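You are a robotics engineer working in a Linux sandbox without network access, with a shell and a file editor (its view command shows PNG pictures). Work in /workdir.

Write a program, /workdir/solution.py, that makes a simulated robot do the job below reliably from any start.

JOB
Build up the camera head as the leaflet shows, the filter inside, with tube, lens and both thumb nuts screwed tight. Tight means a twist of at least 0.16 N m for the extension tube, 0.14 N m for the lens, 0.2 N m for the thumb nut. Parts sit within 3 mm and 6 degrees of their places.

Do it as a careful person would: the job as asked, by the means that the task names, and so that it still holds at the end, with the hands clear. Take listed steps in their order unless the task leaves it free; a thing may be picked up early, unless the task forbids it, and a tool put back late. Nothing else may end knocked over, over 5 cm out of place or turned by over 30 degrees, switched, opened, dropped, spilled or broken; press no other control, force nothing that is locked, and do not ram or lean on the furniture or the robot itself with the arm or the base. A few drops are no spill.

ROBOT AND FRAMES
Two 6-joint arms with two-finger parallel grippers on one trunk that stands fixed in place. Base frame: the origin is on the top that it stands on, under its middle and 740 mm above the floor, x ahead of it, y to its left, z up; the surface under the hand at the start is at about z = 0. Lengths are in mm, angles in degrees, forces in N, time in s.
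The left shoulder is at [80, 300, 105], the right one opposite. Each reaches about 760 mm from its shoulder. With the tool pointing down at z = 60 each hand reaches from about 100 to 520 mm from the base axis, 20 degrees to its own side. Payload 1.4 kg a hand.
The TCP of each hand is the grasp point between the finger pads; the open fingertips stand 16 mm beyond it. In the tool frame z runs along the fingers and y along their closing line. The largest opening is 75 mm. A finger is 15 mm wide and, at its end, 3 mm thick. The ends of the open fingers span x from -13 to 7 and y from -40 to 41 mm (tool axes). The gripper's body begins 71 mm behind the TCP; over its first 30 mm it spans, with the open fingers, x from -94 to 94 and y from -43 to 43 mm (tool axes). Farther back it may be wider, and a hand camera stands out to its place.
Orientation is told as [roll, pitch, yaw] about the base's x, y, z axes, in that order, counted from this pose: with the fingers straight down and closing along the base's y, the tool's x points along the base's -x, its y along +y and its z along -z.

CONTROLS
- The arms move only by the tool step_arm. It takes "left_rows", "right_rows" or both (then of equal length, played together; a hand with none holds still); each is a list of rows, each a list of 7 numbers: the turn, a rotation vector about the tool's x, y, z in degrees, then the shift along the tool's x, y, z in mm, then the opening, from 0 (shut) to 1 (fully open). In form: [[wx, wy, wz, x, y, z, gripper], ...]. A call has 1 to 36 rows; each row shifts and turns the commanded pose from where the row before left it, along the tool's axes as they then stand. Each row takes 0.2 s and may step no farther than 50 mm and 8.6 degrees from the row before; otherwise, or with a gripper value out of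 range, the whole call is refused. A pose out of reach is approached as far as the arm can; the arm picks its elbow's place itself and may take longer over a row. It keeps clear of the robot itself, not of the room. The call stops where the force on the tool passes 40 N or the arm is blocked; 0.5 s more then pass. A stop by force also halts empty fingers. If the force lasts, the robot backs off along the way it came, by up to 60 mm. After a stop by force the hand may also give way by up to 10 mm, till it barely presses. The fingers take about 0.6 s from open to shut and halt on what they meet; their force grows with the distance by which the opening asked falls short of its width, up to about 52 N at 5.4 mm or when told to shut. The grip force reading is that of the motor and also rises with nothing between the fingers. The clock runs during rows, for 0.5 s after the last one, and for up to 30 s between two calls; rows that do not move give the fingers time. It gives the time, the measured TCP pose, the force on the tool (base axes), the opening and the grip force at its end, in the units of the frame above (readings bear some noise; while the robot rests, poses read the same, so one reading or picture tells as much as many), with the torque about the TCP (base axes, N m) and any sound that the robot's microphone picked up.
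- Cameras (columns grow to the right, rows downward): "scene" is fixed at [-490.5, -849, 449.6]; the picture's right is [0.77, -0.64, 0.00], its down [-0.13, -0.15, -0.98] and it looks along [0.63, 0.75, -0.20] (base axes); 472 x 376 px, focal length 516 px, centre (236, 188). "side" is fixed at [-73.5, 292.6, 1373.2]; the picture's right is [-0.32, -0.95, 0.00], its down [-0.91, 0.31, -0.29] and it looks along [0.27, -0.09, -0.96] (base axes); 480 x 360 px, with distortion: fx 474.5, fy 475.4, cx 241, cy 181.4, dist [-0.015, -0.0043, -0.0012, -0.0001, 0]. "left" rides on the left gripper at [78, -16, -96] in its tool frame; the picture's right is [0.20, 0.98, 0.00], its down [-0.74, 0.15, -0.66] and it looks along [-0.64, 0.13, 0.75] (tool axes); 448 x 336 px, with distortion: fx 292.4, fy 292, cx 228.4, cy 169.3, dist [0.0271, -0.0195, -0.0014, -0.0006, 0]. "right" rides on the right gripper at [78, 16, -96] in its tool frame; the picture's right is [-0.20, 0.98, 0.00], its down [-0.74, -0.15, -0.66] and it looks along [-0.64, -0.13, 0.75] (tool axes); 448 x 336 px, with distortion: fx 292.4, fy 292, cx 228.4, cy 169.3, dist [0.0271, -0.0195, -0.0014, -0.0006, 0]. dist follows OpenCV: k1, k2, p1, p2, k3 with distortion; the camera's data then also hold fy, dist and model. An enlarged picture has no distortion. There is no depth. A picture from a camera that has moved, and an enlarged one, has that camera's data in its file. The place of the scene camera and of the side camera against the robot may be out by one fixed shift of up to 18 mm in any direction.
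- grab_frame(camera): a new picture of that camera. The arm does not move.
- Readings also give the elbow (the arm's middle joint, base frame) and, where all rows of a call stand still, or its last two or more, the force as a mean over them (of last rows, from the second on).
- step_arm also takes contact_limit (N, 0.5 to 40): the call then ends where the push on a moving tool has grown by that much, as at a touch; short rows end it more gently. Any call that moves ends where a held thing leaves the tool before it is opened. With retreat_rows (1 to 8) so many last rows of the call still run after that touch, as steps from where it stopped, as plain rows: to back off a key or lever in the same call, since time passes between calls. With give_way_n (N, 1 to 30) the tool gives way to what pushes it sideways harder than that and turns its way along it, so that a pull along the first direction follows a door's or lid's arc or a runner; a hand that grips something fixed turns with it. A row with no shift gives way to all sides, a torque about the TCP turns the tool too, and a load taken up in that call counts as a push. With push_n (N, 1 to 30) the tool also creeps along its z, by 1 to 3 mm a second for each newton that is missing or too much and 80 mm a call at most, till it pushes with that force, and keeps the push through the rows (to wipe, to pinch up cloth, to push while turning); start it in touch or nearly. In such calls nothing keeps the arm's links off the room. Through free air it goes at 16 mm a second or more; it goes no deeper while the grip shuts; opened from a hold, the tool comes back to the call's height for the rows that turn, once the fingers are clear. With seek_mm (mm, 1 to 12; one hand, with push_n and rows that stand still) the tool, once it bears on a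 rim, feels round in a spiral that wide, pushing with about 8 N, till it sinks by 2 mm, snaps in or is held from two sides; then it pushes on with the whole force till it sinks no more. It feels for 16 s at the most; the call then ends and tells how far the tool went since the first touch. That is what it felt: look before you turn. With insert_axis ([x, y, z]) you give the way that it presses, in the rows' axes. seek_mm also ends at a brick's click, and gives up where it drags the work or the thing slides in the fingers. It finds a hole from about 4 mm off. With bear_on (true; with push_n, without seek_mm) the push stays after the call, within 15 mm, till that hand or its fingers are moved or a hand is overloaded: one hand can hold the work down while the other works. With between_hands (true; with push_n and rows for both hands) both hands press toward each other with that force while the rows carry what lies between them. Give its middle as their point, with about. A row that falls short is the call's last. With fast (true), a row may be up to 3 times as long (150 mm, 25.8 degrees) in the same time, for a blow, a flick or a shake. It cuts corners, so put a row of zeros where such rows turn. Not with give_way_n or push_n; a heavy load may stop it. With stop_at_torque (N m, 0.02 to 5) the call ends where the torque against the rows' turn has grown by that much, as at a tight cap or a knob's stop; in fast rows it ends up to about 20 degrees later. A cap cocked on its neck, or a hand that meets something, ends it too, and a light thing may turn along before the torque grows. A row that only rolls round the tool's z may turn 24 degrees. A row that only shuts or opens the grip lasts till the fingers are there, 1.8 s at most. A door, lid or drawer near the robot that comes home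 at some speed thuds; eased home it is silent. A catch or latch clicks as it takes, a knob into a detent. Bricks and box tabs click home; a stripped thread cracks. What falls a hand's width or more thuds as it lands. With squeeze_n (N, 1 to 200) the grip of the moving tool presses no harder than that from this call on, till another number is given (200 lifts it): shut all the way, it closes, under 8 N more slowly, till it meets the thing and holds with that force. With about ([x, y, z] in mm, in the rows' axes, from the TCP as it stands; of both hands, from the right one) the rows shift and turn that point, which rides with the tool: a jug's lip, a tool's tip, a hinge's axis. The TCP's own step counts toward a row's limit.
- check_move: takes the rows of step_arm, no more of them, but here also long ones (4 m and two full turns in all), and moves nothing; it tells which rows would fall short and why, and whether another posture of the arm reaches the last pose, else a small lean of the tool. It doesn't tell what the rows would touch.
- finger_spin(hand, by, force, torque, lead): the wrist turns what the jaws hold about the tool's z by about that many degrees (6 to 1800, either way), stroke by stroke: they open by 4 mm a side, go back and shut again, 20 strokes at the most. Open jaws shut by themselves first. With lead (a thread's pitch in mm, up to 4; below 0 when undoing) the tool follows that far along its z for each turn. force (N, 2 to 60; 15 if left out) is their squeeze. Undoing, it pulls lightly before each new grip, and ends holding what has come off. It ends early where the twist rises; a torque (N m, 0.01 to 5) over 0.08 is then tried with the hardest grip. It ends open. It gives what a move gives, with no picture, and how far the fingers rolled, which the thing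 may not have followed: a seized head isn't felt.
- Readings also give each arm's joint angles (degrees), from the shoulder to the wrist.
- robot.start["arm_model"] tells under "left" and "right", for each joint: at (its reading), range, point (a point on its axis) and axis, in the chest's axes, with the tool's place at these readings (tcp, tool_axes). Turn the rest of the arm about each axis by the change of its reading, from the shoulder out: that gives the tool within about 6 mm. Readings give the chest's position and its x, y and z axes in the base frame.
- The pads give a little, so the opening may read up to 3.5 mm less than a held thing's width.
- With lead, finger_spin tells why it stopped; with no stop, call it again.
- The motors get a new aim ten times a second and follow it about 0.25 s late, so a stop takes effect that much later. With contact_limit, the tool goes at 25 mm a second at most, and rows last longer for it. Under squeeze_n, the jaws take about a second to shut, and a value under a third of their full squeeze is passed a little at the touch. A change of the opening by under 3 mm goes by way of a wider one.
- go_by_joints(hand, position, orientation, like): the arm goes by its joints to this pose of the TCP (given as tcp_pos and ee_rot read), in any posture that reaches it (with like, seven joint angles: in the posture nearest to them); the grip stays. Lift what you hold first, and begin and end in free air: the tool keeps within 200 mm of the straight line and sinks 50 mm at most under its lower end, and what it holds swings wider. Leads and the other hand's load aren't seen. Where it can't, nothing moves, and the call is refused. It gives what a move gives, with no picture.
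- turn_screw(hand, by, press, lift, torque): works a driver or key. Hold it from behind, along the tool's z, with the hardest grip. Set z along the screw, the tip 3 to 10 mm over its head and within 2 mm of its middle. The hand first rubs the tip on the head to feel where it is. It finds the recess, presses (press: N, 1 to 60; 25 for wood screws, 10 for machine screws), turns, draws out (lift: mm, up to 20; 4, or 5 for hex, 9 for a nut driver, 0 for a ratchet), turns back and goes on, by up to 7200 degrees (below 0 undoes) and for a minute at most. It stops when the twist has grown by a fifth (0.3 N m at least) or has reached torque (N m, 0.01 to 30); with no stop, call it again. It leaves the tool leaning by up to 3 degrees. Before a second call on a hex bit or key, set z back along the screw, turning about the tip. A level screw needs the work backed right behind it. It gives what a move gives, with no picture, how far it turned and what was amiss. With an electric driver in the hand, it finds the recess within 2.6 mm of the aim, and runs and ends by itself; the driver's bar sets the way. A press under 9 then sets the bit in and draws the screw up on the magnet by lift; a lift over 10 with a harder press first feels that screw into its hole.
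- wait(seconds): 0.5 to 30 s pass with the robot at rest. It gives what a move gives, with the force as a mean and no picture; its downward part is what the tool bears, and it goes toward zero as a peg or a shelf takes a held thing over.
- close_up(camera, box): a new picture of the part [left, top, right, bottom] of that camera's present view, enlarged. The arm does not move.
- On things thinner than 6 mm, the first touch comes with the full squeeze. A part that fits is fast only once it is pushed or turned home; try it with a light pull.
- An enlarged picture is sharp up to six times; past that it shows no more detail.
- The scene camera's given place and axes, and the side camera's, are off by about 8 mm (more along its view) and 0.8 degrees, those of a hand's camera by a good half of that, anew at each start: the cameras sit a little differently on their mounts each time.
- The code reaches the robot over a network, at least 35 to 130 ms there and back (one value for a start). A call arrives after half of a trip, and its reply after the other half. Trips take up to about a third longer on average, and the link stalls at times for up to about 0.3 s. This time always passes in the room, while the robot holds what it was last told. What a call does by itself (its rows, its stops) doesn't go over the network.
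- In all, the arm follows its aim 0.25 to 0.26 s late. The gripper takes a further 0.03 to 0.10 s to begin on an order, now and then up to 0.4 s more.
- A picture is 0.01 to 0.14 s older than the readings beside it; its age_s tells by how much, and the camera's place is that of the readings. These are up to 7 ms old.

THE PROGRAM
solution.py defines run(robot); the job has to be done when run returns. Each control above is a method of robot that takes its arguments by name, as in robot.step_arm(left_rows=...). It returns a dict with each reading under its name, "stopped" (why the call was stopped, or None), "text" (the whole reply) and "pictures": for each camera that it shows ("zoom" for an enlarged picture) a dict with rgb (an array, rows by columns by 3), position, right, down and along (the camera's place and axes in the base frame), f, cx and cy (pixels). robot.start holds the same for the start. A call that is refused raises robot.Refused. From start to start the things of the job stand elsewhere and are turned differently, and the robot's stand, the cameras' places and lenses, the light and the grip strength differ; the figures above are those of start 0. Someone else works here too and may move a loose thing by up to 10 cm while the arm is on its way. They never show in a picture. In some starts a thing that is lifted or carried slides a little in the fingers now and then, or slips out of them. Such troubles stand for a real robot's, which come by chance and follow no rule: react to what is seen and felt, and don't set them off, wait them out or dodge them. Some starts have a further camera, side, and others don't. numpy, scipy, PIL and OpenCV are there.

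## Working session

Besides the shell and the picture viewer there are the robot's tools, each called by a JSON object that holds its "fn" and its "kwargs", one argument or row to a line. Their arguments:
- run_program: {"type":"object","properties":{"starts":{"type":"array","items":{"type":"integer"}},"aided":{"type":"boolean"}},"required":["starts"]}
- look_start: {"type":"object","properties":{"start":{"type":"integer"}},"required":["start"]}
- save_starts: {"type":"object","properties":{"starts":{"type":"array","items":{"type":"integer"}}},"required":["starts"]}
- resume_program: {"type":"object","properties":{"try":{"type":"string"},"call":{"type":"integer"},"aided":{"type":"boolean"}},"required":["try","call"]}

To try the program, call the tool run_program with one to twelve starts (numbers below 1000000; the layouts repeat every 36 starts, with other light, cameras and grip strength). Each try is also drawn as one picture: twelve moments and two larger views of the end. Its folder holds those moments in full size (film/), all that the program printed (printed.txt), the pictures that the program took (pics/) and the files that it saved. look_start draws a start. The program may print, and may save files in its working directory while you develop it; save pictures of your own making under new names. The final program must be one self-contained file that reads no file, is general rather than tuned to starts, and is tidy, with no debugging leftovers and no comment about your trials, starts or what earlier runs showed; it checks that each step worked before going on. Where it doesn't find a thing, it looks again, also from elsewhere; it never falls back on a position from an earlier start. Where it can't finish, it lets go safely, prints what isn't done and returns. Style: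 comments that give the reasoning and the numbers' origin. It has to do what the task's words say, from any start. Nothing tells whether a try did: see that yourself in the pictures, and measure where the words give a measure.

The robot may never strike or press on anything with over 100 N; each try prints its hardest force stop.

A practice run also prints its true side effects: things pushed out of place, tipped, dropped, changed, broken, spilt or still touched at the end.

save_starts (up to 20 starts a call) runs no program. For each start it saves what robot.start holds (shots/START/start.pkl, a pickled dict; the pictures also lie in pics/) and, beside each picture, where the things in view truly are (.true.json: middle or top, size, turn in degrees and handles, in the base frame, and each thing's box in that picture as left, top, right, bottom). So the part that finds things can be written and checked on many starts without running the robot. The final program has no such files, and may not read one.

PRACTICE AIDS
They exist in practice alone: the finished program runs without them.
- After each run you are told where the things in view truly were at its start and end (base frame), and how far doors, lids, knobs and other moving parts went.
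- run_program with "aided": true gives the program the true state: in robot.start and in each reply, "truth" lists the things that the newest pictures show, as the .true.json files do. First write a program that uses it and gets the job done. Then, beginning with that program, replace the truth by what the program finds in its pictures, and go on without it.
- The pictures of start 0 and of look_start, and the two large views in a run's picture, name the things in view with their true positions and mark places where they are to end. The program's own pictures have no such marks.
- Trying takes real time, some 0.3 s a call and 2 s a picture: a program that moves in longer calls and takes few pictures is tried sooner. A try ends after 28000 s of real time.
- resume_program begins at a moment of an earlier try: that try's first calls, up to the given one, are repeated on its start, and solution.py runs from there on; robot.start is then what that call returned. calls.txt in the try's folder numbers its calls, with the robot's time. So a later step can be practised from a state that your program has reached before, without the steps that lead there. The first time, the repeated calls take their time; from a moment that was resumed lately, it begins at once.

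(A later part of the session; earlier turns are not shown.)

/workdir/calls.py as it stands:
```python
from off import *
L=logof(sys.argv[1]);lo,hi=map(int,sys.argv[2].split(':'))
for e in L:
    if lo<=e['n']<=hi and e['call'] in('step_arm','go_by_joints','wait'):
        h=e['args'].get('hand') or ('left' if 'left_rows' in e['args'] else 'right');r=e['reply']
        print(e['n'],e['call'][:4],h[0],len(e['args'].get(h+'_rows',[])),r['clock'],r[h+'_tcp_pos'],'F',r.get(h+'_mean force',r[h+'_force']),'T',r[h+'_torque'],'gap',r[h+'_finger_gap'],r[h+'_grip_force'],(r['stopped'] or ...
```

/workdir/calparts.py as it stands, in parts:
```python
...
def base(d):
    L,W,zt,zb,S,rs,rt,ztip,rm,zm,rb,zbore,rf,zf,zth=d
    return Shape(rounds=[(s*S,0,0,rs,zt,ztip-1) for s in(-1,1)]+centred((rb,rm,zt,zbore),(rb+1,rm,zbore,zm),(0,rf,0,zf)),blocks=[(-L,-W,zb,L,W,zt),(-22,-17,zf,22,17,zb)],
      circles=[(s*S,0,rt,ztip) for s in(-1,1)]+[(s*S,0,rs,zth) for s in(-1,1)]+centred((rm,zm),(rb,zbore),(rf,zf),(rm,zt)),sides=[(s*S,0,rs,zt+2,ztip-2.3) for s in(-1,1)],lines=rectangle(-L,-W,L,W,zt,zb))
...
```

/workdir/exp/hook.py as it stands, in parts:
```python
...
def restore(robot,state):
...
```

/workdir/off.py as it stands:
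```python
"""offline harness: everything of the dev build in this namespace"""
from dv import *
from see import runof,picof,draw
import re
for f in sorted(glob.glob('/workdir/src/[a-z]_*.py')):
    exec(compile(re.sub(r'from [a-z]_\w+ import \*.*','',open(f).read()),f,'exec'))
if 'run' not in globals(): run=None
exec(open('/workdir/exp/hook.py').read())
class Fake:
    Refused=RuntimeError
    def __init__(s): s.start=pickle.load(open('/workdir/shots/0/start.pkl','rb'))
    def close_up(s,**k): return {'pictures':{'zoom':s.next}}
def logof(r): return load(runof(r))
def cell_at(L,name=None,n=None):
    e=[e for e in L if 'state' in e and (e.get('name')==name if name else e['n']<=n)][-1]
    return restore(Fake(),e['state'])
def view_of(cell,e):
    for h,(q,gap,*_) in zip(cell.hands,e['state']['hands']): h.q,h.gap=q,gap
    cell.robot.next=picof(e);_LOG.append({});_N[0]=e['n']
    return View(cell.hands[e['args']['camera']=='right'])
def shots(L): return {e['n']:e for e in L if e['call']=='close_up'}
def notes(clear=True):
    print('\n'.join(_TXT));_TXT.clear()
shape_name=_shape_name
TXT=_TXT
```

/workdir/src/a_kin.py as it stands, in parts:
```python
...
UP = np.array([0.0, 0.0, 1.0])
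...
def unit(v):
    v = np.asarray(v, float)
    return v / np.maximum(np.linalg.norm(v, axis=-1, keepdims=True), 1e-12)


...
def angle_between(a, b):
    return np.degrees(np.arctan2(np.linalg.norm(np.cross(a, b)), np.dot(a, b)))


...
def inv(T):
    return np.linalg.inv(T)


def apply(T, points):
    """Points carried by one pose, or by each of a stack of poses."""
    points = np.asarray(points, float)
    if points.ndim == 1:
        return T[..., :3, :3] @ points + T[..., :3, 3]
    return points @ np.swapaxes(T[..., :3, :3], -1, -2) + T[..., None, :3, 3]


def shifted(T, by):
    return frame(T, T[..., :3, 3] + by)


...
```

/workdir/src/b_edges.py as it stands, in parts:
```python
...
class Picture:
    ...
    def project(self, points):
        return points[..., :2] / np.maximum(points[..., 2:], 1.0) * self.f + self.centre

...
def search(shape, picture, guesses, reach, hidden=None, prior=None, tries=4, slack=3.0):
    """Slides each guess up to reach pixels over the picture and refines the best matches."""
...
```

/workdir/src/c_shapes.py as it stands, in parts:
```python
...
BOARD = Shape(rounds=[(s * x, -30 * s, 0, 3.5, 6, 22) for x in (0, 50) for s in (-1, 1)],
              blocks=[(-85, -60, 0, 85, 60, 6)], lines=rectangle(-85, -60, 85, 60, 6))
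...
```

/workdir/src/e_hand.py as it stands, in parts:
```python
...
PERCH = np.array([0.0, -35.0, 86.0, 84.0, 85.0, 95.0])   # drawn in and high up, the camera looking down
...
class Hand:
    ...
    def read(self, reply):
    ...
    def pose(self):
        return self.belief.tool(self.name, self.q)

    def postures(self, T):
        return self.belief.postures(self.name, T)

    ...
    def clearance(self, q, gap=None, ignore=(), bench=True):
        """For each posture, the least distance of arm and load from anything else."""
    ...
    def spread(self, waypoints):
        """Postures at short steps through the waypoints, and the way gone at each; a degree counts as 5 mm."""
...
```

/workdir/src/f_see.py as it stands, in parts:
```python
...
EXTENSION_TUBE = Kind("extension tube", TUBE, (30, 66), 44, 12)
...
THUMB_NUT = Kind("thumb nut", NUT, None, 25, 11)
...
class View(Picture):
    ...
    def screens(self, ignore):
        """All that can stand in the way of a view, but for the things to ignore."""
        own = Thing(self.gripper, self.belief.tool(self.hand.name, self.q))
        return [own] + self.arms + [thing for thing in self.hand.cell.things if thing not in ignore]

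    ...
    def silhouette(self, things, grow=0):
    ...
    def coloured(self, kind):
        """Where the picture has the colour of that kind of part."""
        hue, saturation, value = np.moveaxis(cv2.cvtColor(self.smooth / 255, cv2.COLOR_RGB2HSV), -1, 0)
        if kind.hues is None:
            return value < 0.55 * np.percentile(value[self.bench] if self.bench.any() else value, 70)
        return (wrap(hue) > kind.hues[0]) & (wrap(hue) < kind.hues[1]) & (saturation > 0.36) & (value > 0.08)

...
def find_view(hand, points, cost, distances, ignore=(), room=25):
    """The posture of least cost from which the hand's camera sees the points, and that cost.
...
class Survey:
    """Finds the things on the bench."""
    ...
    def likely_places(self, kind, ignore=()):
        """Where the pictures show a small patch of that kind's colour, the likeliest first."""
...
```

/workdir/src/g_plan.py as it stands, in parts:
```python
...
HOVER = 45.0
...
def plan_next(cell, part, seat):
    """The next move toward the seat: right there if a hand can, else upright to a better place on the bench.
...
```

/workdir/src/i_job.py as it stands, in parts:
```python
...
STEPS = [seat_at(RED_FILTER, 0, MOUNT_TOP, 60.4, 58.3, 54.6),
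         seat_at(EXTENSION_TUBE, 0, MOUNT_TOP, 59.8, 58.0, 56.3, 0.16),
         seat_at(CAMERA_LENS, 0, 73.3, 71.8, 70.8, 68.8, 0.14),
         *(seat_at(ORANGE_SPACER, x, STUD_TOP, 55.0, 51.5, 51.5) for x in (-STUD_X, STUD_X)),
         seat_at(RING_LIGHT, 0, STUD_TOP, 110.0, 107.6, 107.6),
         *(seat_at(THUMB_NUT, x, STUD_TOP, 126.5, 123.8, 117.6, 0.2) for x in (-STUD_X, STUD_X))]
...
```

```bash
cd /workdir && cat > ins2.py <<'E'
from off import *
kind=sys.argv[1];E={'filter':7.1,'extension tube':5.4,'lens':4.5,'spacer':79.7,'ring light':23.6,'thumb nut':13.6}[kind]
vec=lambda l:np.array([float(x) for x in re.search(r'[A-Z] \[([^\]]*)\]',l)[1].split()])
for a in sys.argv[2:]:
  for d in sorted(glob.glob(f'runs/{a}*')):
    L=logof(d[5:]);N=open(d+'/notes.txt').read().splitlines()
    for e in L:
        if e.get('name')=='offered '+kind:
            cell=restore(Fake(),e['state']);h=next(h for h in cell.hands if h.load)
            X=unit(h.pose[:3,0]*(1,1,0));R=np.array([X,np.cross(UP,X),UP])@cell.base.pose[:3,:3]
            i=next(i for i,l in enumerate(N) if l.startswith(f"[{e['n']} ") and 'OFFER' in l);o=[]
            for l in N[i:]:
                if re.search('OFFER|LOWER|FELT|DOWN',l): v=R@vec(l);o.append((l.split()[2][0],v))
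                if 'DOWN' in l: break
            first=next((v for k,v in o[1:] if v[2]<E+0.4),o[-1][1])
            f=lambda v:f'{v[0]:5.1f}{v[1]:5.1f}'
            print(d[-4:],h.name[0],f'lean {180-angle_between(h.pose[:3,2],UP):3.0f}','offer',f(o[0][1]),'first',f(first),f'{first[2]-E:5.1f}','down',f(o[-1][1]),'IN' if o[-1][1][2]<E-1.3 else '', 'felt' if any(k=='F' for k,v in o) else '')
E
python3 ins2.py filter 019 021
```

```text
art1 r lean  20 offer   0.5  0.1 first   0.1  0.7  -1.6 down   0.3  0.1 IN 
rt16 l lean   0 offer   0.5  0.3 first   0.2  0.3  -1.5 down   0.5  0.1 IN 
art3 l lean   1 offer   0.0  0.3 first   0.0  0.2  -0.4 down   0.4 -0.7 IN 
art4 l lean  14 offer   0.3  0.2 first  -0.2  0.4  -2.2 down  -0.2  0.4 IN 
art5 l lean   0 offer  -0.1  0.1 first   0.1 -0.9  -1.9 down   0.0 -0.6 IN 
art8 l lean   1 offer  -0.1  0.4 first  -0.8 -0.8  -0.9 down  -0.5 -0.6 IN 
t108 l lean   1 offer   0.0 -0.3 first  -0.4  0.8  -0.1 down   0.1  1.1 IN 
t109 r lean  20 offer   0.2  0.0 first   0.2  0.7  -2.9 down   0.2  0.5 IN 
t110 r lean   5 offer  -0.1 -0.6 first  -0.0  0.8  -0.0 down   2.4  1.7  felt
t110 r lean   5 offer  -0.5 -0.5 first   0.1  1.0   0.2 down   4.2  4.8  felt
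t110 r lean   6 offer   0.3 -0.2 first   0.7  0.7   0.1 down   4.9  1.8  felt
t110 r lean   0 offer  -0.1 -0.2 first   0.4  0.9  -1.2 down   0.7  1.0 IN 
t111 l lean   0 offer  -0.5 -0.2 first  -0.9 -0.1  -0.8 down  -0.5  0.0 IN 
t112 l lean  14 offer   0.1 -0.3 first  -0.2 -0.6  -1.1 down  -1.5 -1.1  felt
t112 l lean  14 offer   0.4 -0.0 first  -0.2 -0.5  -0.9 down  -0.6 -0.6 IN felt
t113 l lean   1 offer   0.2  0.5 first   0.1 -0.3   0.1 down   0.6 -0.5 IN 
t114 l lean   0 offer  -0.1  0.5 first  -0.4  0.4  -0.6 down  -0.2  0.5 IN 
t115 r lean  14 offer   0.4  0.1 first  -0.6  0.2   0.2 down  -1.2  0.2 IN 
t116 l lean   0 offer  -0.1 -0.1 first   0.3 -0.0  -2.4 down   0.4 -0.2 IN 
t117 l lean   6 offer   0.4 -0.3 first   0.5 -0.9  -1.3 down   0.5 -0.3 IN 
t118 r lean  35 offer   0.5  0.2 first   0.6  0.1   0.3 down  -4.7  4.3  felt
t118 r lean  34 offer   0.3  0.0 first  -0.1  1.6   0.2 down  -5.2  4.6  felt
t118 r lean  35 offer  -0.1 -0.2 first  -0.5  0.2   0.1 down  -6.5  2.4  felt
t118 r lean  35 offer   0.4 -0.4 first   0.0 -1.6  -0.6 down  -3.1 -3.9  felt
t118 r lean  35 offer   0.1 -0.3 first  -0.2 -1.5  -1.0 down  -4.6 -5.1  felt
t118 r lean  36 offer  -0.5 -0.4 first  -0.5  0.1  -1.4 down  -1.6 -0.2 IN 
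t119 l lean   4 offer   0.4  0.5 first  -0.0  0.2  -1.6 down   0.2  0.4 IN 
```

```bash
cd /workdir && cat > t27.py <<'E'
from off import *
L=logof('021_start109');cell=cell_at(L,'done 0');cell.unmapped.clear()
for h in cell.hands: h.q=PERCH;h.gap=75
part=next(t for t in cell.things if t.kind is EXTENSION_TUBE)
p=plan_next(cell,part,STEPS[1]);h=p.hand;goal=h.postures(shifted(part.pose@p.grip,HOVER*UP));print(goal,h.clearance([h.q,goal]))
path=h.spread([h.q,goal])[0];print(h.clearance(path)[::3].round())
for route in ([np.r_[goal[0],PERCH[1:3],goal[3:]],goal],[goal-(0,50,0,0,0,0),goal],[goal-(40,13,0,0,0,0),goal-(0,13,0,0,0,0),goal]):
    print(h.clearance(h.spread([h.q,*route])[0])[::4].round())
E
python3 t27.py; ./nt 021_start118 "TROUBLE the filter does" 22 130| grep -v settle; for s in 113 115 117; do grep -B5 -A2 "TROUBLE the filter is not" runs/021_start$s/notes.txt | grep -v settle | cut -c1-130; done
```

```text
[ 71.09  26.04  86.61  29.12  87.24 -29.28] [60.   12.39]
[60. 60. 60. 60. 60. 60. 60. 60. 60. 60. 60. 60. 60. 60. 60. 60. 60. 60. 60. 60. 60. 60. 41. 27. 24. 26. 20.  6.]
[60. 60. 60. 60. 60. 60. 60. 60. 60. 60. 60. 60. 60. 60. 60. 60. 60. 60. 60. 60. 60. 60. 60. 60. 60. 60. 45. 25. 11. -5.  7. 12.]
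[60. 60. 60. 60. 60. 60. 60. 60. 60. 60. 60. 60. 60. 60. 60. 60. 60. 60. 60. 60. 60. 60. 60. 60. 49. 28. 16. -4. -1. 10.]
[60. 60. 60. 60. 60. 60. 60. 60. 60. 60. 60. 60. 60. 60. 60. 60. 60. 60. 60. 60. 60. 60. 42. 39. 55. 36. 16.  6. -0.  5.]
265 TROUBLE the filter does not go in
277 r FILTER 0.94 221 at [322.4 -119.8 -0.4] tilt 0.57 moved [0.7 1.5 -1.3]
279 plans [('left', (2.12)), ('right', (2.2))]
279 PLAN filter right True lean 35.00 [40. -4. 138. 12. 106. 20.] [49. 22. 90. 59. 125. 76.]
281 r FILTER 0.95 201 at [322.8 -121. -0.6] tilt 0.48 moved [0.4 -1.2 -0.1]
283 r FILTER 0.73 405 at [322.8 -121.2 -0.4] tilt 0.48 moved [0.1 -0.2 0.1]
285 r FILTER 0.69 461 at [322.3 -121.4 0.1] tilt 0.80 moved [-0.5 -0.3 0.5]
290 r BASE 0.84 313 at [366.2 -48.6 -0.4] tilt 0.24 moved [0.1 -0.8 -0.4] c 2
291 r FILTER 0.68 376 at [366. -48.3 81.] tilt 0.46 moved [0. -0.3 -0.5]
291 held moved [0.16 -0.63 -0.11 0.15 -0.22 0.47]
298 r BASE 0.84 279 at [365.7 -48. 0.5] tilt 0.28 moved [-0.5 -0.2 0.5] c 7
299 r FILTER 0.68 377 at [366. -47.4 64.] tilt 1.38 moved [-0.5 0.5 0.1]
299 held moved [-0.12 1.57 0.09 0.43 0.17 -0.48]
299 OFFER [0.53 0.17 2.29] askew [-0.61 -1.24 0.11]
[116 224s] THING NUT [ 240.19 -123.94    7.87] 0.61 0.10
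[116 224s] CHECKPOINT found
[116 224s] plans [('left', np.float64(2.56)), ('right', np.float64(2.36))]
[116 224s] PLAN filter left True lean 0.00 [ 28.   8. 120.  50.  87.  87.] [  45.   24.   86.   68.   87. -103.]
[118 229s]    fit 118 left FILTER 0.02 181 at [312.3 157.8  -4.7] tilt 1.79 moved [17.4 17.  -4.6]
[118 229s] TROUBLE the filter is not where it was
[124 239s]    fit 124 left FILTER 0.07 238 at [295.5 140.9  24.7] tilt 3.92 moved [ 0.6  0.1 24.9]
[148 276s]    fit 148 left FILTER 0.94 141 at [237.  130.6  -0.3] tilt 0.52 moved [ 1.  -1.4 -5. ]
[98 211s] THING NUT [ 258.11 -404.21    8.48] 0.25 0.39
[98 211s] CHECKPOINT found
[98 211s] plans [('left', np.float64(2.35)), ('right', np.float64(2.39))]
[98 211s] PLAN filter right True lean 15.00 [42. 51. 53. 63. 97. 35.] [38. 24. 86. 56. 88.  0.]
[100 216s]    fit 100 right FILTER 0.03 196 at [425.5  30.2  -3. ] tilt 5.89 moved [  4.  -12.2  -2.3]
[100 216s] TROUBLE the filter is not where it was
[106 230s]    fit 106 left FILTER 0.08 189 at [418.6  38.8   2.6] tilt 6.73 moved [-3.  -3.5  3.3]
[130 269s]    fit 130 right FILTER 0.97 139 at [458.4 -30.2  -1.3] tilt 0.61 moved [ 6.4  1.8 -6. ]
[98 197s] THING NUT [288.58  -5.17   7.94] 0.90 0.07
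[98 197s] CHECKPOINT found
[98 197s] plans [('left', np.float64(2.42)), ('right', np.float64(2.25))]
[98 197s] PLAN filter left True lean 15.00 [ 57. -16. 141.  57.  75. -99.] [49. 41. 59. 64. 92. 10.]
[101 208s]    fit 101 left FILTER 0.00 199 at [161.2 171.5  -6.7] tilt 6.07 moved [ 0.3 18.5 -6.9]
[101 208s] TROUBLE the filter is not where it was
[108 226s]    fit 108 left FILTER 0.00 235 at [143.8 140.1   3.3] tilt 3.99 moved [-17.  -12.9   3. ]
[132 264s]    fit 132 right FILTER 0.97 141 at [131.3 208.7   0.6] tilt 0.74 moved [-0.7  0.7 -4.1]
```

```bash
cd /workdir && cat t15.py; ./nt 021_start114 "CHECKPOINT mapped" 24 110; grep THING runs/021_start114/notes.txt | cut -c10-90
```

```text
from off import *
import inspect as _i
for r in sys.argv[1:]:
    L=logof(r);cell=cell_at(L,'mapped');S=shots(L)
    cell.things=cell.things[:4];sv=Survey(cell)
    sv.views=[view_of(cell,e) for n,e in S.items() if 9<n<28]
    sv.map_bench();TXT.clear()
    print(r,[(shape_name(t.shape),t.middle.round().tolist()) for t in cell.things[4:]])
    nm=[e['n'] for e in L if e.get('name')=='mapped'][0];nf=[e['n'] for e in L if e.get('name')=='found'][0]
    sight_part=lambda *a:True
    K={shape_name(k.shape):k for k in list(globals().values()) if isinstance(k,Kind)}
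    for n,e in S.items():
        if nm<n<=nf and n-1 not in S:
            v=view_of(cell,e);kind=K[e['fits'][-1][0]];d=v.camera[:3,:3]@v.ray(v.size/2);p=v.camera[:3,3]+d*(kind.shape.middle[2]-v.camera[2,3])/d[2]
            t0=time.time();t=recognise(v.hand,kind,p)
            print('  ',n,kind.name,t and (t.pose[:3,3],round(angle_between(t.pose[:3,2],UP))),[(x.split()[6],x.split()[7]) for x in TXT],round(time.time()-t0,1));TXT.clear()
            if t: cell.things.append(t)
83 CHECKPOINT mapped
83 r LIGHT 0.84 83 at [409.8 -198.5 5.4] tilt 15.69 moved [-2.2 1.5 5.4]
83 l LIGHT 0.76 70 at [408.6 -202.5 4.5] tilt 18.90 moved [-1.2 -4. -0.9]
83 r LIGHT 0.87 46 at [411. -198.9 4.1] tilt 13.53 moved [2.3 3.7 -0.5]
83 r LIGHT 0.35 67 at [396. -215.3 -41.5] tilt 19.38 moved [12. -7.3 -41.5]
83 l LIGHT 0.41 70 at [410.3 -187.9 4.9] tilt 3.50 moved [26.3 20.1 4.9]
83 r LIGHT 0.40 23 at [378.6 -196.6 -7.1] tilt 5.55 moved [-5.4 11.4 -7.1]
83 r LIGHT 0.35 77 at [426.6 -201.1 -12.7] tilt 11.71 moved [-21.4 6.9 -12.7]
83 l LIGHT 0.39 64 at [432.1 -216.8 -12.2] tilt 16.57 moved [-15.9 -8.8 -12.2]
83 r LIGHT 0.20 50 at [454.3 -189. -5.9] tilt 7.07 moved [6.3 19. -5.9]
83 r LIGHT 0.38 22 at [203.9 135. -15.] tilt 13.60 moved [-0.1 19. -15.]
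85 r LIGHT 0.94 214 at [407.3 -199.1 8.6] tilt 16.37 moved [-4.2 -2. -3.]
85 r LIGHT 0.94 214 at [407.3 -199.1 8.6] tilt 16.37 moved [-4.2 -2. -3.]
85 r LIGHT 0.80 147 at [411.3 -195.9 19.] tilt 162.01 moved [-0.2 1.2 7.3]
86 r LIGHT 0.91 398 at [407.5 -199. 8.4] tilt 15.99 moved [0.2 0. -0.2]
170 l SPACER 0.96 61 at [155.1 120.5 4.4] tilt 0.61 moved [-0.9 -3.5 -23.5]
170 l SPACER 0.97 61 at [155. 120.5 4.4] tilt 0.56 moved [-1. -3.5 -23.5]
170 l SPACER 0.96 84 at [154.5 120.8 60.2] tilt 179.42 moved [-1.5 -3.2 32.3]
170 l SPACER 0.51 76 at [142.8 124.7 6.4] tilt 82.89 moved [-13.2 0.7 -21.5]
171 l SPACER 0.96 121 at [153.6 121. 6.2] tilt 0.74 moved [-1.4 0.6 1.8]
173 l SPACER 0.97 74 at [392.7 53.9 -0.7] tilt 0.22 moved [-7.3 -2.1 -28.6]
173 l SPACER 0.98 74 at [392.7 53.8 -0.6] tilt 0.23 moved [-7.3 -2.2 -28.5]
173 l SPACER 0.98 102 at [392.5 53.8 55.2] tilt 179.77 moved [-7.5 -2.2 27.3]
173 l SPACER 0.50 94 at [383.5 52.4 12.] tilt 98.37 moved [-16.5 -3.6 -15.9]
174 l SPACER 0.95 164 at [391.9 53.6 0.4] tilt 0.37 moved [-0.8 -0.3 1.1]
] THING BASE [315.19   1.73  65.1 ] 89.99 0.00
] THING LEAFLET [617.4   79.93 132.69] -91.72 0.01
] THING BOARD [204.62 189.    11.02] 88.13 0.01
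] THING REST [ 395.21 -257.82    6.01] 104.76 0.00
] THING CARTON [634.77 536.95  32.79] 95.15 0.06
] THING LIGHT [ 408.1  -196.97   15.93] -1.48 15.99
] THING SPACER [153.3  121.23  34.1 ] 178.10 0.74
] THING SPACER [391.67  53.59  28.34] 90.38 0.37
] THING FILTER [251.68 -65.09   4.81] -0.24 0.39
] THING LENS [350.08 137.16  18.72] -0.56 0.47
] THING NUT [ 306.89 -251.15    8.34] 0.11 0.19
] THING NUT [418.75 -20.84   7.45] 0.21 0.13
```

```bash
cd /workdir && cat > t28.py <<'E'
from off import *
def sweep_of(L,cell,lo=6,hi=30):
    S=shots(L);return [view_of(cell,e) for n,e in S.items() if lo<n<hi and e['args']['box']==[0,0,448,336] and e['state']['hands'][e['args']['camera']=='right'][1]<10]
if __name__=='__main__':
  rows=[]
  for r,p,kind in (('021_start114',(212,212,15),EXTENSION_TUBE),('021_start118',(414,-98,8),THUMB_NUT)):
    L=logof(r);cell=cell_at(L,'mapped');V=sweep_of(L,cell);row=[]
    for v in V:
        c=v.project(apply(inv(v.camera),np.array([p],float)))[0].round().astype(int)
        if not(20<c[0]<428 and 20<c[1]<316): continue
        im=np.ascontiguousarray(v.rgb).astype(np.uint8);a=cv2.resize(cv2.getRectSubPix(im,(90,90),tuple(map(float,c))),None,fx=2.4,fy=2.4)
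        m=np.dstack([v.coloured(kind),v.silhouette(v.screens([t for t in cell.things if t.shape is BOARD]),3),v.bench]).astype(np.uint8)*200
        b=cv2.resize(cv2.getRectSubPix(m,(90,90),tuple(map(float,c))),None,fx=2.4,fy=2.4)
        row.append(np.vstack([a,b]))
    rows.append(np.hstack((row+[0*row[0]]*6)[:6]))
  cv2.imwrite('v/a.png',np.vstack(rows)[...,::-1])
E
python3 t28.py
```

```text
(no output)
```

View /workdir/v/a.png

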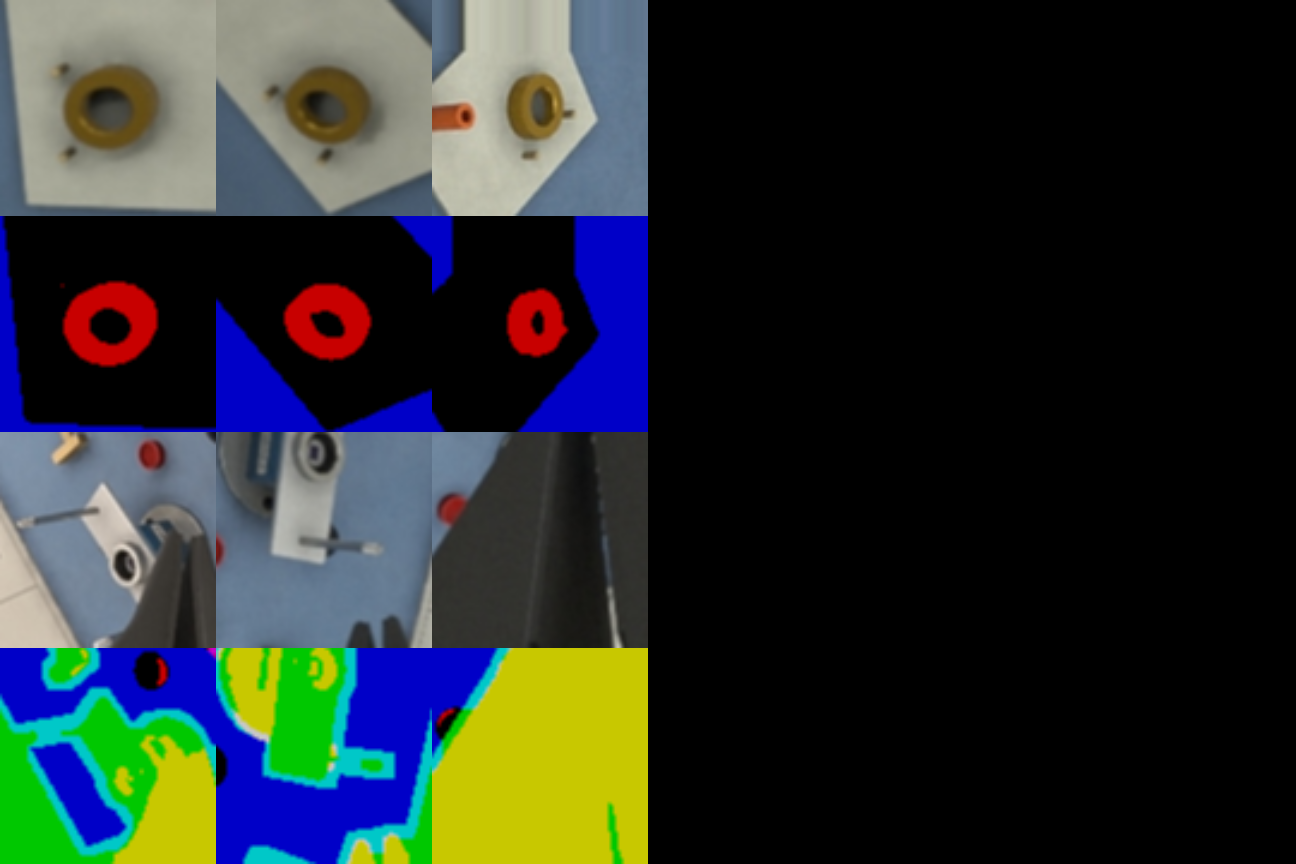

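```bash
cd /workdir && python3 - <<'E'
from t28 import *
L=logof('021_start114');cell=cell_at(L,'mapped');cell.unmapped.clear();sv=Survey(cell);sv.views=sweep_of(L,cell)
P=sv.likely_places(EXTENSION_TUBE);print(P)
for h in cell.hands: h.q=PERCH
for p in P[:1]:
    pts=p+np.array(list(product((-12, 12), (-12, 12), (-3, 8))))
    print(find_view(cell.hands[0],pts,lambda q,w:0*q[:,0],(220,280,350)))
E
grep -B6 -A12 "STOPPED.*left the tool" runs/021_start119/notes.txt | grep -v settle | cut -c1-125; grep -B22 -A3 "TROUBLE a pose" runs/021_start115/notes.txt | grep -v settle| cut -c1-150; grep "PLAN spacer" runs/021_start115/notes.txt
```

```text
[array([212. , 212. ,   8.5]), array([228. , 240. ,   8.5])]
(None, inf)
[235 446s]    fit 235 left LENS 0.81 412 at [476.8 355.5  -0.1] tilt 0.38 moved [-0.1 -0.4  0.6]
[237 449s]    fit 237 left LENS 0.83 442 at [476.9 355.4  -0.8] tilt 0.40 moved [-0.1 -0.2 -0.7]
[241 456s] STOPPED stopped in row 8 (left hand): the held thing left the tool; the commanded pose is now the measured one
[242 457s] TROUBLE the left arm stopped: stopped in row 8 (left hand): the held thing left the tool; the commanded pose is no
[248 467s]    fit 248 left LENS 0.07 339 at [487.6 366.8  64.1] tilt 15.09 moved [10.1 11.2 17.1]
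[272 502s]    fit 272 left LENS 0.28 237 at [473.5 289.4  13.6] tilt 3.31 moved [-2.5 -2.6 -5.1]
[272 502s]    fit 272 left LENS 0.30 245 at [477.7 286.8  11.2] tilt 8.70 moved [ 1.7 -5.2 -7.5]
[272 502s]    fit 272 left LENS 0.34 227 at [474.7 292.8  41. ] tilt 161.95 moved [-1.3  0.8 22.3]
[272 502s]    fit 272 left LENS 0.73 236 at [483.1 317.6  15. ] tilt 89.55 moved [ 7.1 25.6 -3.7]
[273 502s]    fit 273 left LENS 0.72 429 at [482.5 317.3  16.8] tilt 89.67 moved [-0.6 -0.3  1.8]
[275 507s] plans [('left', np.float64(2.58)), ('right', np.float64(-7.88))]
[275 507s] PLAN lens left True lean 60.00 [ 20.  42.  82.  57. 129. -50.] [ 27. -22. 145.   8. 132.  31.]
[277 515s]    fit 277 left LENS 0.69 297 at [482.4 317.9  16.9] tilt 90.78 moved [-0.1  0.7  0.1]
[279 517s]    fit 279 left LENS 0.62 407 at [481.2 318.4  17.4] tilt 91.65 moved [-1.1  0.4  0.5]
[395 822s] CHECKPOINT set 3
[395 822s] CHECKPOINT done 3
[397 828s] plans [('left', np.float64(2.48)), ('right', np.float64(-7.89))]
[397 828s] PLAN spacer left True lean 45.00 [-14. -25. 158.   4.  67. -28.] [ 65.  26.  96.  52. 133. -98.]
[399 834s]    fit 399 left SPACER 0.92 99 at [363.5 306.5   8. ] tilt 89.54 moved [ 0.4  0.1 -0.8]
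[401 836s]    fit 401 left SPACER 0.86 165 at [362.9 306.2   8.2] tilt 89.58 moved [-0.6 -0.3  0.2]
[406 842s]    fit 406 left SPACER 0.79 184 at [363.1 306.7   8.1] tilt 89.71 moved [ 0.1  0.5 -0. ]
[419 866s]    fit 419 left BASE 0.90 92 at [370.  -47.7  -2.1] tilt 0.45 moved [ 0.  -0.6 -2.1] | learn True chi 12
[420 866s]    fit 420 left SPACER 0.71 123 at [379.   -1.4 153.3] tilt 15.70 moved [ 10.6 -11.6   0.4]
[420 866s] held moved [-10.84   5.97 -10.84   4.64  14.52   3.78]
[420 866s] TROUBLE a pose is out of the left arm's reach
[421 869s] Traceback (most recent call last):
  File "solution.py", line 1819, in run
    try: _run(_Rec(robot))
[360 771s] PLAN spacer right True lean 25.00 [ 27.  26.  91.  40.  83. -10.] [ 29.   8. 102.  48.  80. -17.]
[397 828s] PLAN spacer left True lean 45.00 [-14. -25. 158.   4.  67. -28.] [ 65.  26.  96.  52. 133. -98.]
```

```bash
cd /workdir && grep -A14 "fit 406" runs/021_start115/notes.txt | grep settle | cut -c1-70; python3 calls.py 021_start115 414:421; python3 see.py 021_start115 406 420 -s1.4; cp v/a.png v/b.png;  python3 see.py 021_start115 406 420 -r -s1.4; python3 -c "
import cv2,numpy as np;cv2.imwrite('v/a.png',np.vstack([cv2.imread('v/b.png'),cv2.imread('v/a.png')]))"
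```

```text
[406 842s]       settle [-0.95  2.01 -1.27] 0.55
[407 844s]       settle [-1.89  2.05 -1.49] 0.55
[408 846s]       settle [-1.77  1.29 -1.49] 0.36
[409 847s]       settle [-1.77  0.07 -1.5 ] 0.32
[410 848s]       settle [-1.79 -0.47 -1.19] 0.09
[411 850s]       settle [-1.68 -0.14 -1.3 ] 0.11
[412 851s]       settle [-0.82  0.45 -1.08] 0.35
[413 852s]       settle [-0.83  0.52 -1.08] 0.36
414 step l 2 852.8 [323.2, 319.7, 20.8] F [-3.2, -0.7, 1.1] T [0.02, -0.07, -0.03] gap 31.0 0.2 
415 step l 2 854.5 [322.8, 317.8, 20.6] F [-3.59, -0.56, 1.47] T [-0.06, -0.01, 0.0] gap 14.0 25.1 
416 step l 8 856.8 [322.2, 320.4, 65.0] F [1.0, -1.1, -3.1] T [-0.02, -0.06, 0.01] gap 13.7 25.9 
417 step l 36 864.7 [356.5, 6.2, 224.5] F [-0.8, 6.4, -2.6] T [-0.07, -0.02, 0.02] gap 13.5 20.6 
418 step l 3 866.4 [359.0, -0.2, 203.4] F [0.4, 1.0, 0.1] T [-0.01, 0.03, -0.01] gap 13.3 25.9 
421 step l 4 868.6 [359.6, 1.7, 210.1] F [-1.1, 3.3, -2.3] T [-0.01, -0.02, 0.05] gap 13.3 25.9 
```

View /workdir/v/a.png

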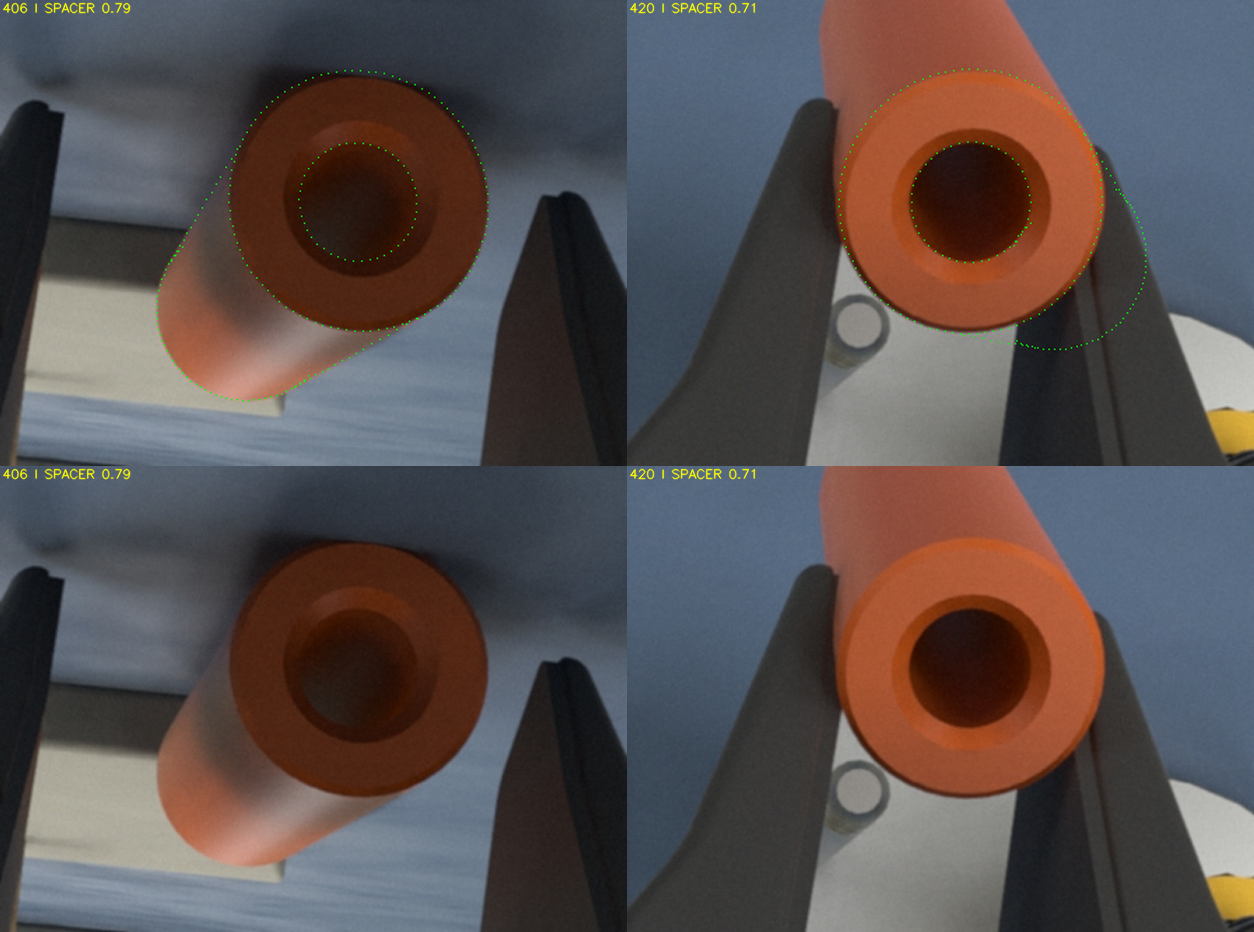

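```bash
cd /workdir && sed -n 95,230p src/b_edges.py; grep -A8 -E "^def (nudged|difference|turned_about)" src/a_kin.py
```

```text
    def edges(self, eye, step):
        """Points about step apart on the edges in sight from eye, with their directions."""
        points, ways = [], []
        for x, y, r, z in self.circles:
            a = np.linspace(0, 2 * np.pi, max(10, int(2 * np.pi * r / step)), endpoint=False)
            points.append(np.c_[x + r * np.cos(a), y + r * np.sin(a), z + 0 * a])
            ways.append(np.c_[-np.sin(a), np.cos(a), 0 * a])
        lines = list(self.lines)
        for x, y, r, z0, z1 in self.sides:
            away = np.hypot(eye[0] - x, eye[1] - y)
            for sign in (-1, 1) if away > 1.05 * r else ():
                a = np.arctan2(eye[1] - y, eye[0] - x) + sign * np.arccos(r / away)
                lines.append([(x + r * np.cos(a), y + r * np.sin(a), z) for z in (z0, z1)])
        for a, b in np.array(lines, float):
            n = max(2, int(np.linalg.norm(np.cross(b - a, unit(eye - a))) / step))
            points.append(a + (np.arange(n)[:, None] + 0.5) / n * (b - a))
            ways.append(np.tile(unit(b - a), (n, 1)))
        points, ways = np.vstack(points), np.vstack(ways)
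        seen = ~self.hides(points, eye)
        return points[seen], ways[seen]

    def hides(self, points, eye, grow=-0.25):
        """Whether the body, grown by that many mm, lies between each point and the eye."""
        d = eye - points
        d = np.where(abs(d) < 1e-9, 1e-9, d)
        hidden = np.zeros(len(points), bool)
        if not (np.linalg.norm(np.cross(self.middle - points, unit(d)), axis=1) < self.reach + 2 * abs(grow)).any():
            return hidden
        flat = (d[:, :2] ** 2).sum(1)
        for x, y, bore, r, z0, z1 in self.rounds:
            t0, t1 = (z0 - grow - points[:, 2]) / d[:, 2], (z1 + grow - points[:, 2]) / d[:, 2]
            t0, t1 = np.maximum(np.minimum(t0, t1), 0), np.minimum(np.maximum(t0, t1), 1)
            p = points[:, :2] - (x, y)
            closest = np.clip(-(p * d[:, :2]).sum(1) / flat, t0, t1)
            r0, r1, least = (np.hypot(*(p + t[:, None] * d[:, :2]).T) for t in (t0, t1, closest))
            hidden |= (t1 > t0) & (least < r + grow) & (np.maximum(r0, r1) > bore - grow)
        for block in np.array(self.blocks, float):
            t0, t1 = (block[:3] - grow - points) / d, (block[3:] + grow - points) / d
            hidden |= np.maximum(np.minimum(t0, t1).max(1), 0) < np.minimum(np.maximum(t0, t1).min(1), 1)
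        for faces in self.hulls:
            height, rate = points @ faces[:, :3].T + faces[:, 3] - grow, d @ faces[:, :3].T
            t = -height / np.where(abs(rate) < 1e-9, 1e-9, rate)
            hidden |= np.where(rate < 0, t, 0).max(1) < np.where(rate >= 0, t, 1).min(1)
        return hidden

    def distance(self, points):
        """How far points are from the body; bores count as filled."""
        x, y, z = np.moveaxis(points, -1, 0)
        gaps = [(np.hypot(x - cx, y - cy) - r, np.maximum(z0 - z, z - z1)) for cx, cy, _, r, z0, z1 in self.rounds]
        gaps += [(np.maximum(b[0] - x, x - b[3]), np.maximum(b[1] - y, y - b[4]), np.maximum(b[2] - z, z - b[5]))
                 for b in self.blocks]
        found = [np.linalg.norm(np.maximum(g, 0), axis=0) + np.minimum(np.max(g, axis=0), 0) for g in gaps]
        return np.min(found + [(points @ faces[:, :3].T + faces[:, 3]).max(-1) for faces in self.hulls], axis=0)


def outline(shape, pose, picture, hidden=None, spacing=5.0):
    """The visible edge points of a shape at pose: in the camera's frame, as pixels, and their normals."""
    points, ways = shape.edges(inv(pose)[:3, 3], spacing * np.linalg.norm(pose[:3, 3]) / picture.f)
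    points, ways = apply(pose, points), ways @ pose[:3, :3].T
    pixels = picture.project(points)
    keep = picture.contains(pixels) & (points[:, 2] > 20)
    if hidden is not None:
        keep &= ~hidden(points)
    along = unit(picture.project(points + 0.01 * ways) - pixels)
    return points[keep], pixels[keep], (along[:, ::-1] * [1, -1])[keep]


def nudged(pose, step):
    """pose turned about its own origin by step[:3] and shifted by step[3:], both in the outer axes."""
    return frame(turn(step[:3]) @ pose[:3, :3], pose[:3, 3] + step[3:])


def difference(pose, other):
    return np.r_[turn_of(pose[:3, :3] @ other[:3, :3].T), pose[:3, 3] - other[:3, 3]]


class Fit:
    """A measured pose in a camera's frame, its information matrix, and the share of edges that matched."""

    def __init__(self, pose, information, score, count):
        self.pose, self.information, self.score, self.count = pose, information, score, count


def refine(shape, picture, pose, hidden=None, prior=None, reaches=(5, 4, 3, 2, 1.5, 1.2, 1.2)):
    """Gauss-Newton on the edge offsets. prior is (pose, information) of what was known before."""
    expected, belief = prior or (pose, np.zeros((6, 6)))
    damping = np.diag([0.02] * 3 + [0.005] * 3)
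    for reach in reaches:
        points, pixels, normals = outline(shape, pose, picture, hidden)
        if len(points) < 12:
            return Fit(pose, np.zeros((6, 6)), 0.0, len(points))
        offset, clear = picture.nearest_edges(pixels, normals, reach)
        pull = np.c_[normals, -(normals * points[:, :2]).sum(1) / points[:, 2]] * picture.f / points[:, 2:]
        J = np.c_[np.radians(np.cross(points - pose[:3, 3], pull)), pull]
        step, strayed = np.zeros(6), difference(pose, expected)
        for _ in range(4):
            weight = clear / (1 + ((offset - J @ step) / (0.8 * reach)) ** 2) ** 2
            information = J.T @ (J * weight[:, None]) / reach ** 2
            step = np.linalg.solve(information + belief + damping, J.T @ (weight * offset) / reach ** 2 - belief @ strayed)
        pose = nudged(pose, step)
    score = np.mean(np.sqrt(clear) * np.exp(-0.5 * ((offset - J @ step) / 1.3) ** 2))
    return Fit(pose, information, score, len(points))


def search(shape, picture, guesses, reach, hidden=None, prior=None, tries=4, slack=3.0):
    """Slides each guess up to reach pixels over the picture and refines the best matches."""
    near = np.exp(-0.5 * (picture.edge_distances[:, ::2, ::2] / slack) ** 2)
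    near -= 0.7 * np.array([cv2.blur(layer, (21, 21)) for layer in near])   # print and clutter match anything
    n = int(reach / 2) + 1
    near = np.pad(near, ((0, 0), (n, n + 1), (n, n + 1)))
    found = []
    for pose in guesses:
        points, pixels, normals = outline(shape, pose, picture, hidden, spacing=7.0)
        if len(points) < 10:
            continue
        bins = np.round(np.arctan2(normals[:, 1], normals[:, 0]) * EDGE_BINS / np.pi).astype(int) % EDGE_BINS
        votes = np.zeros((2 * n + 1, 2 * n + 1), np.float32)
        for k, (u, v) in zip(bins, np.round(pixels / 2).astype(int)):
            votes += near[k, v:v + 2 * n + 1, u:u + 2 * n + 1]
        middle = pixels.mean(0)
        for _ in range(2):
            _, best, _, at = cv2.minMaxLoc(votes)
            swing = turn_onto(picture.ray(middle), picture.ray(middle + 2 * (np.array(at) - n)))
            found.append((best / len(points), frame(swing) @ pose))
            cv2.circle(votes, at, 4, -1e3, -1)
    found.sort(key=lambda item: -item[0])
    fits = [refine(shape, picture, pose, hidden, prior) for _, pose in found[:tries]]
    best = max(fits, key=lambda fit: fit.score, default=Fit(guesses[0], np.zeros((6, 6)), 0.0, 0))
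    while 0.25 < best.score < 0.85:   # it may have caught on some of its edges only: reach farther
        fit = max((refine(shape, picture, best.pose, hidden, prior, (far, far, 0.7 * far, 4, 3, 2, 1.5, 1.2, 1.2))
                   for far in (6, 13)), key=lambda fit: fit.score)
        if fit.score < best.score + 0.01:
            break
        best = fit
    return best
def turned_about(T, R, point):
    return frame(R, point - R @ point) @ T


def blend(A, B, s):
    return frame(A[:3, :3] @ turn(s * turn_of(inv(A) @ B)), (1 - s) * A[:3, 3] + s * B[:3, 3])


def about(axis, angles):
```

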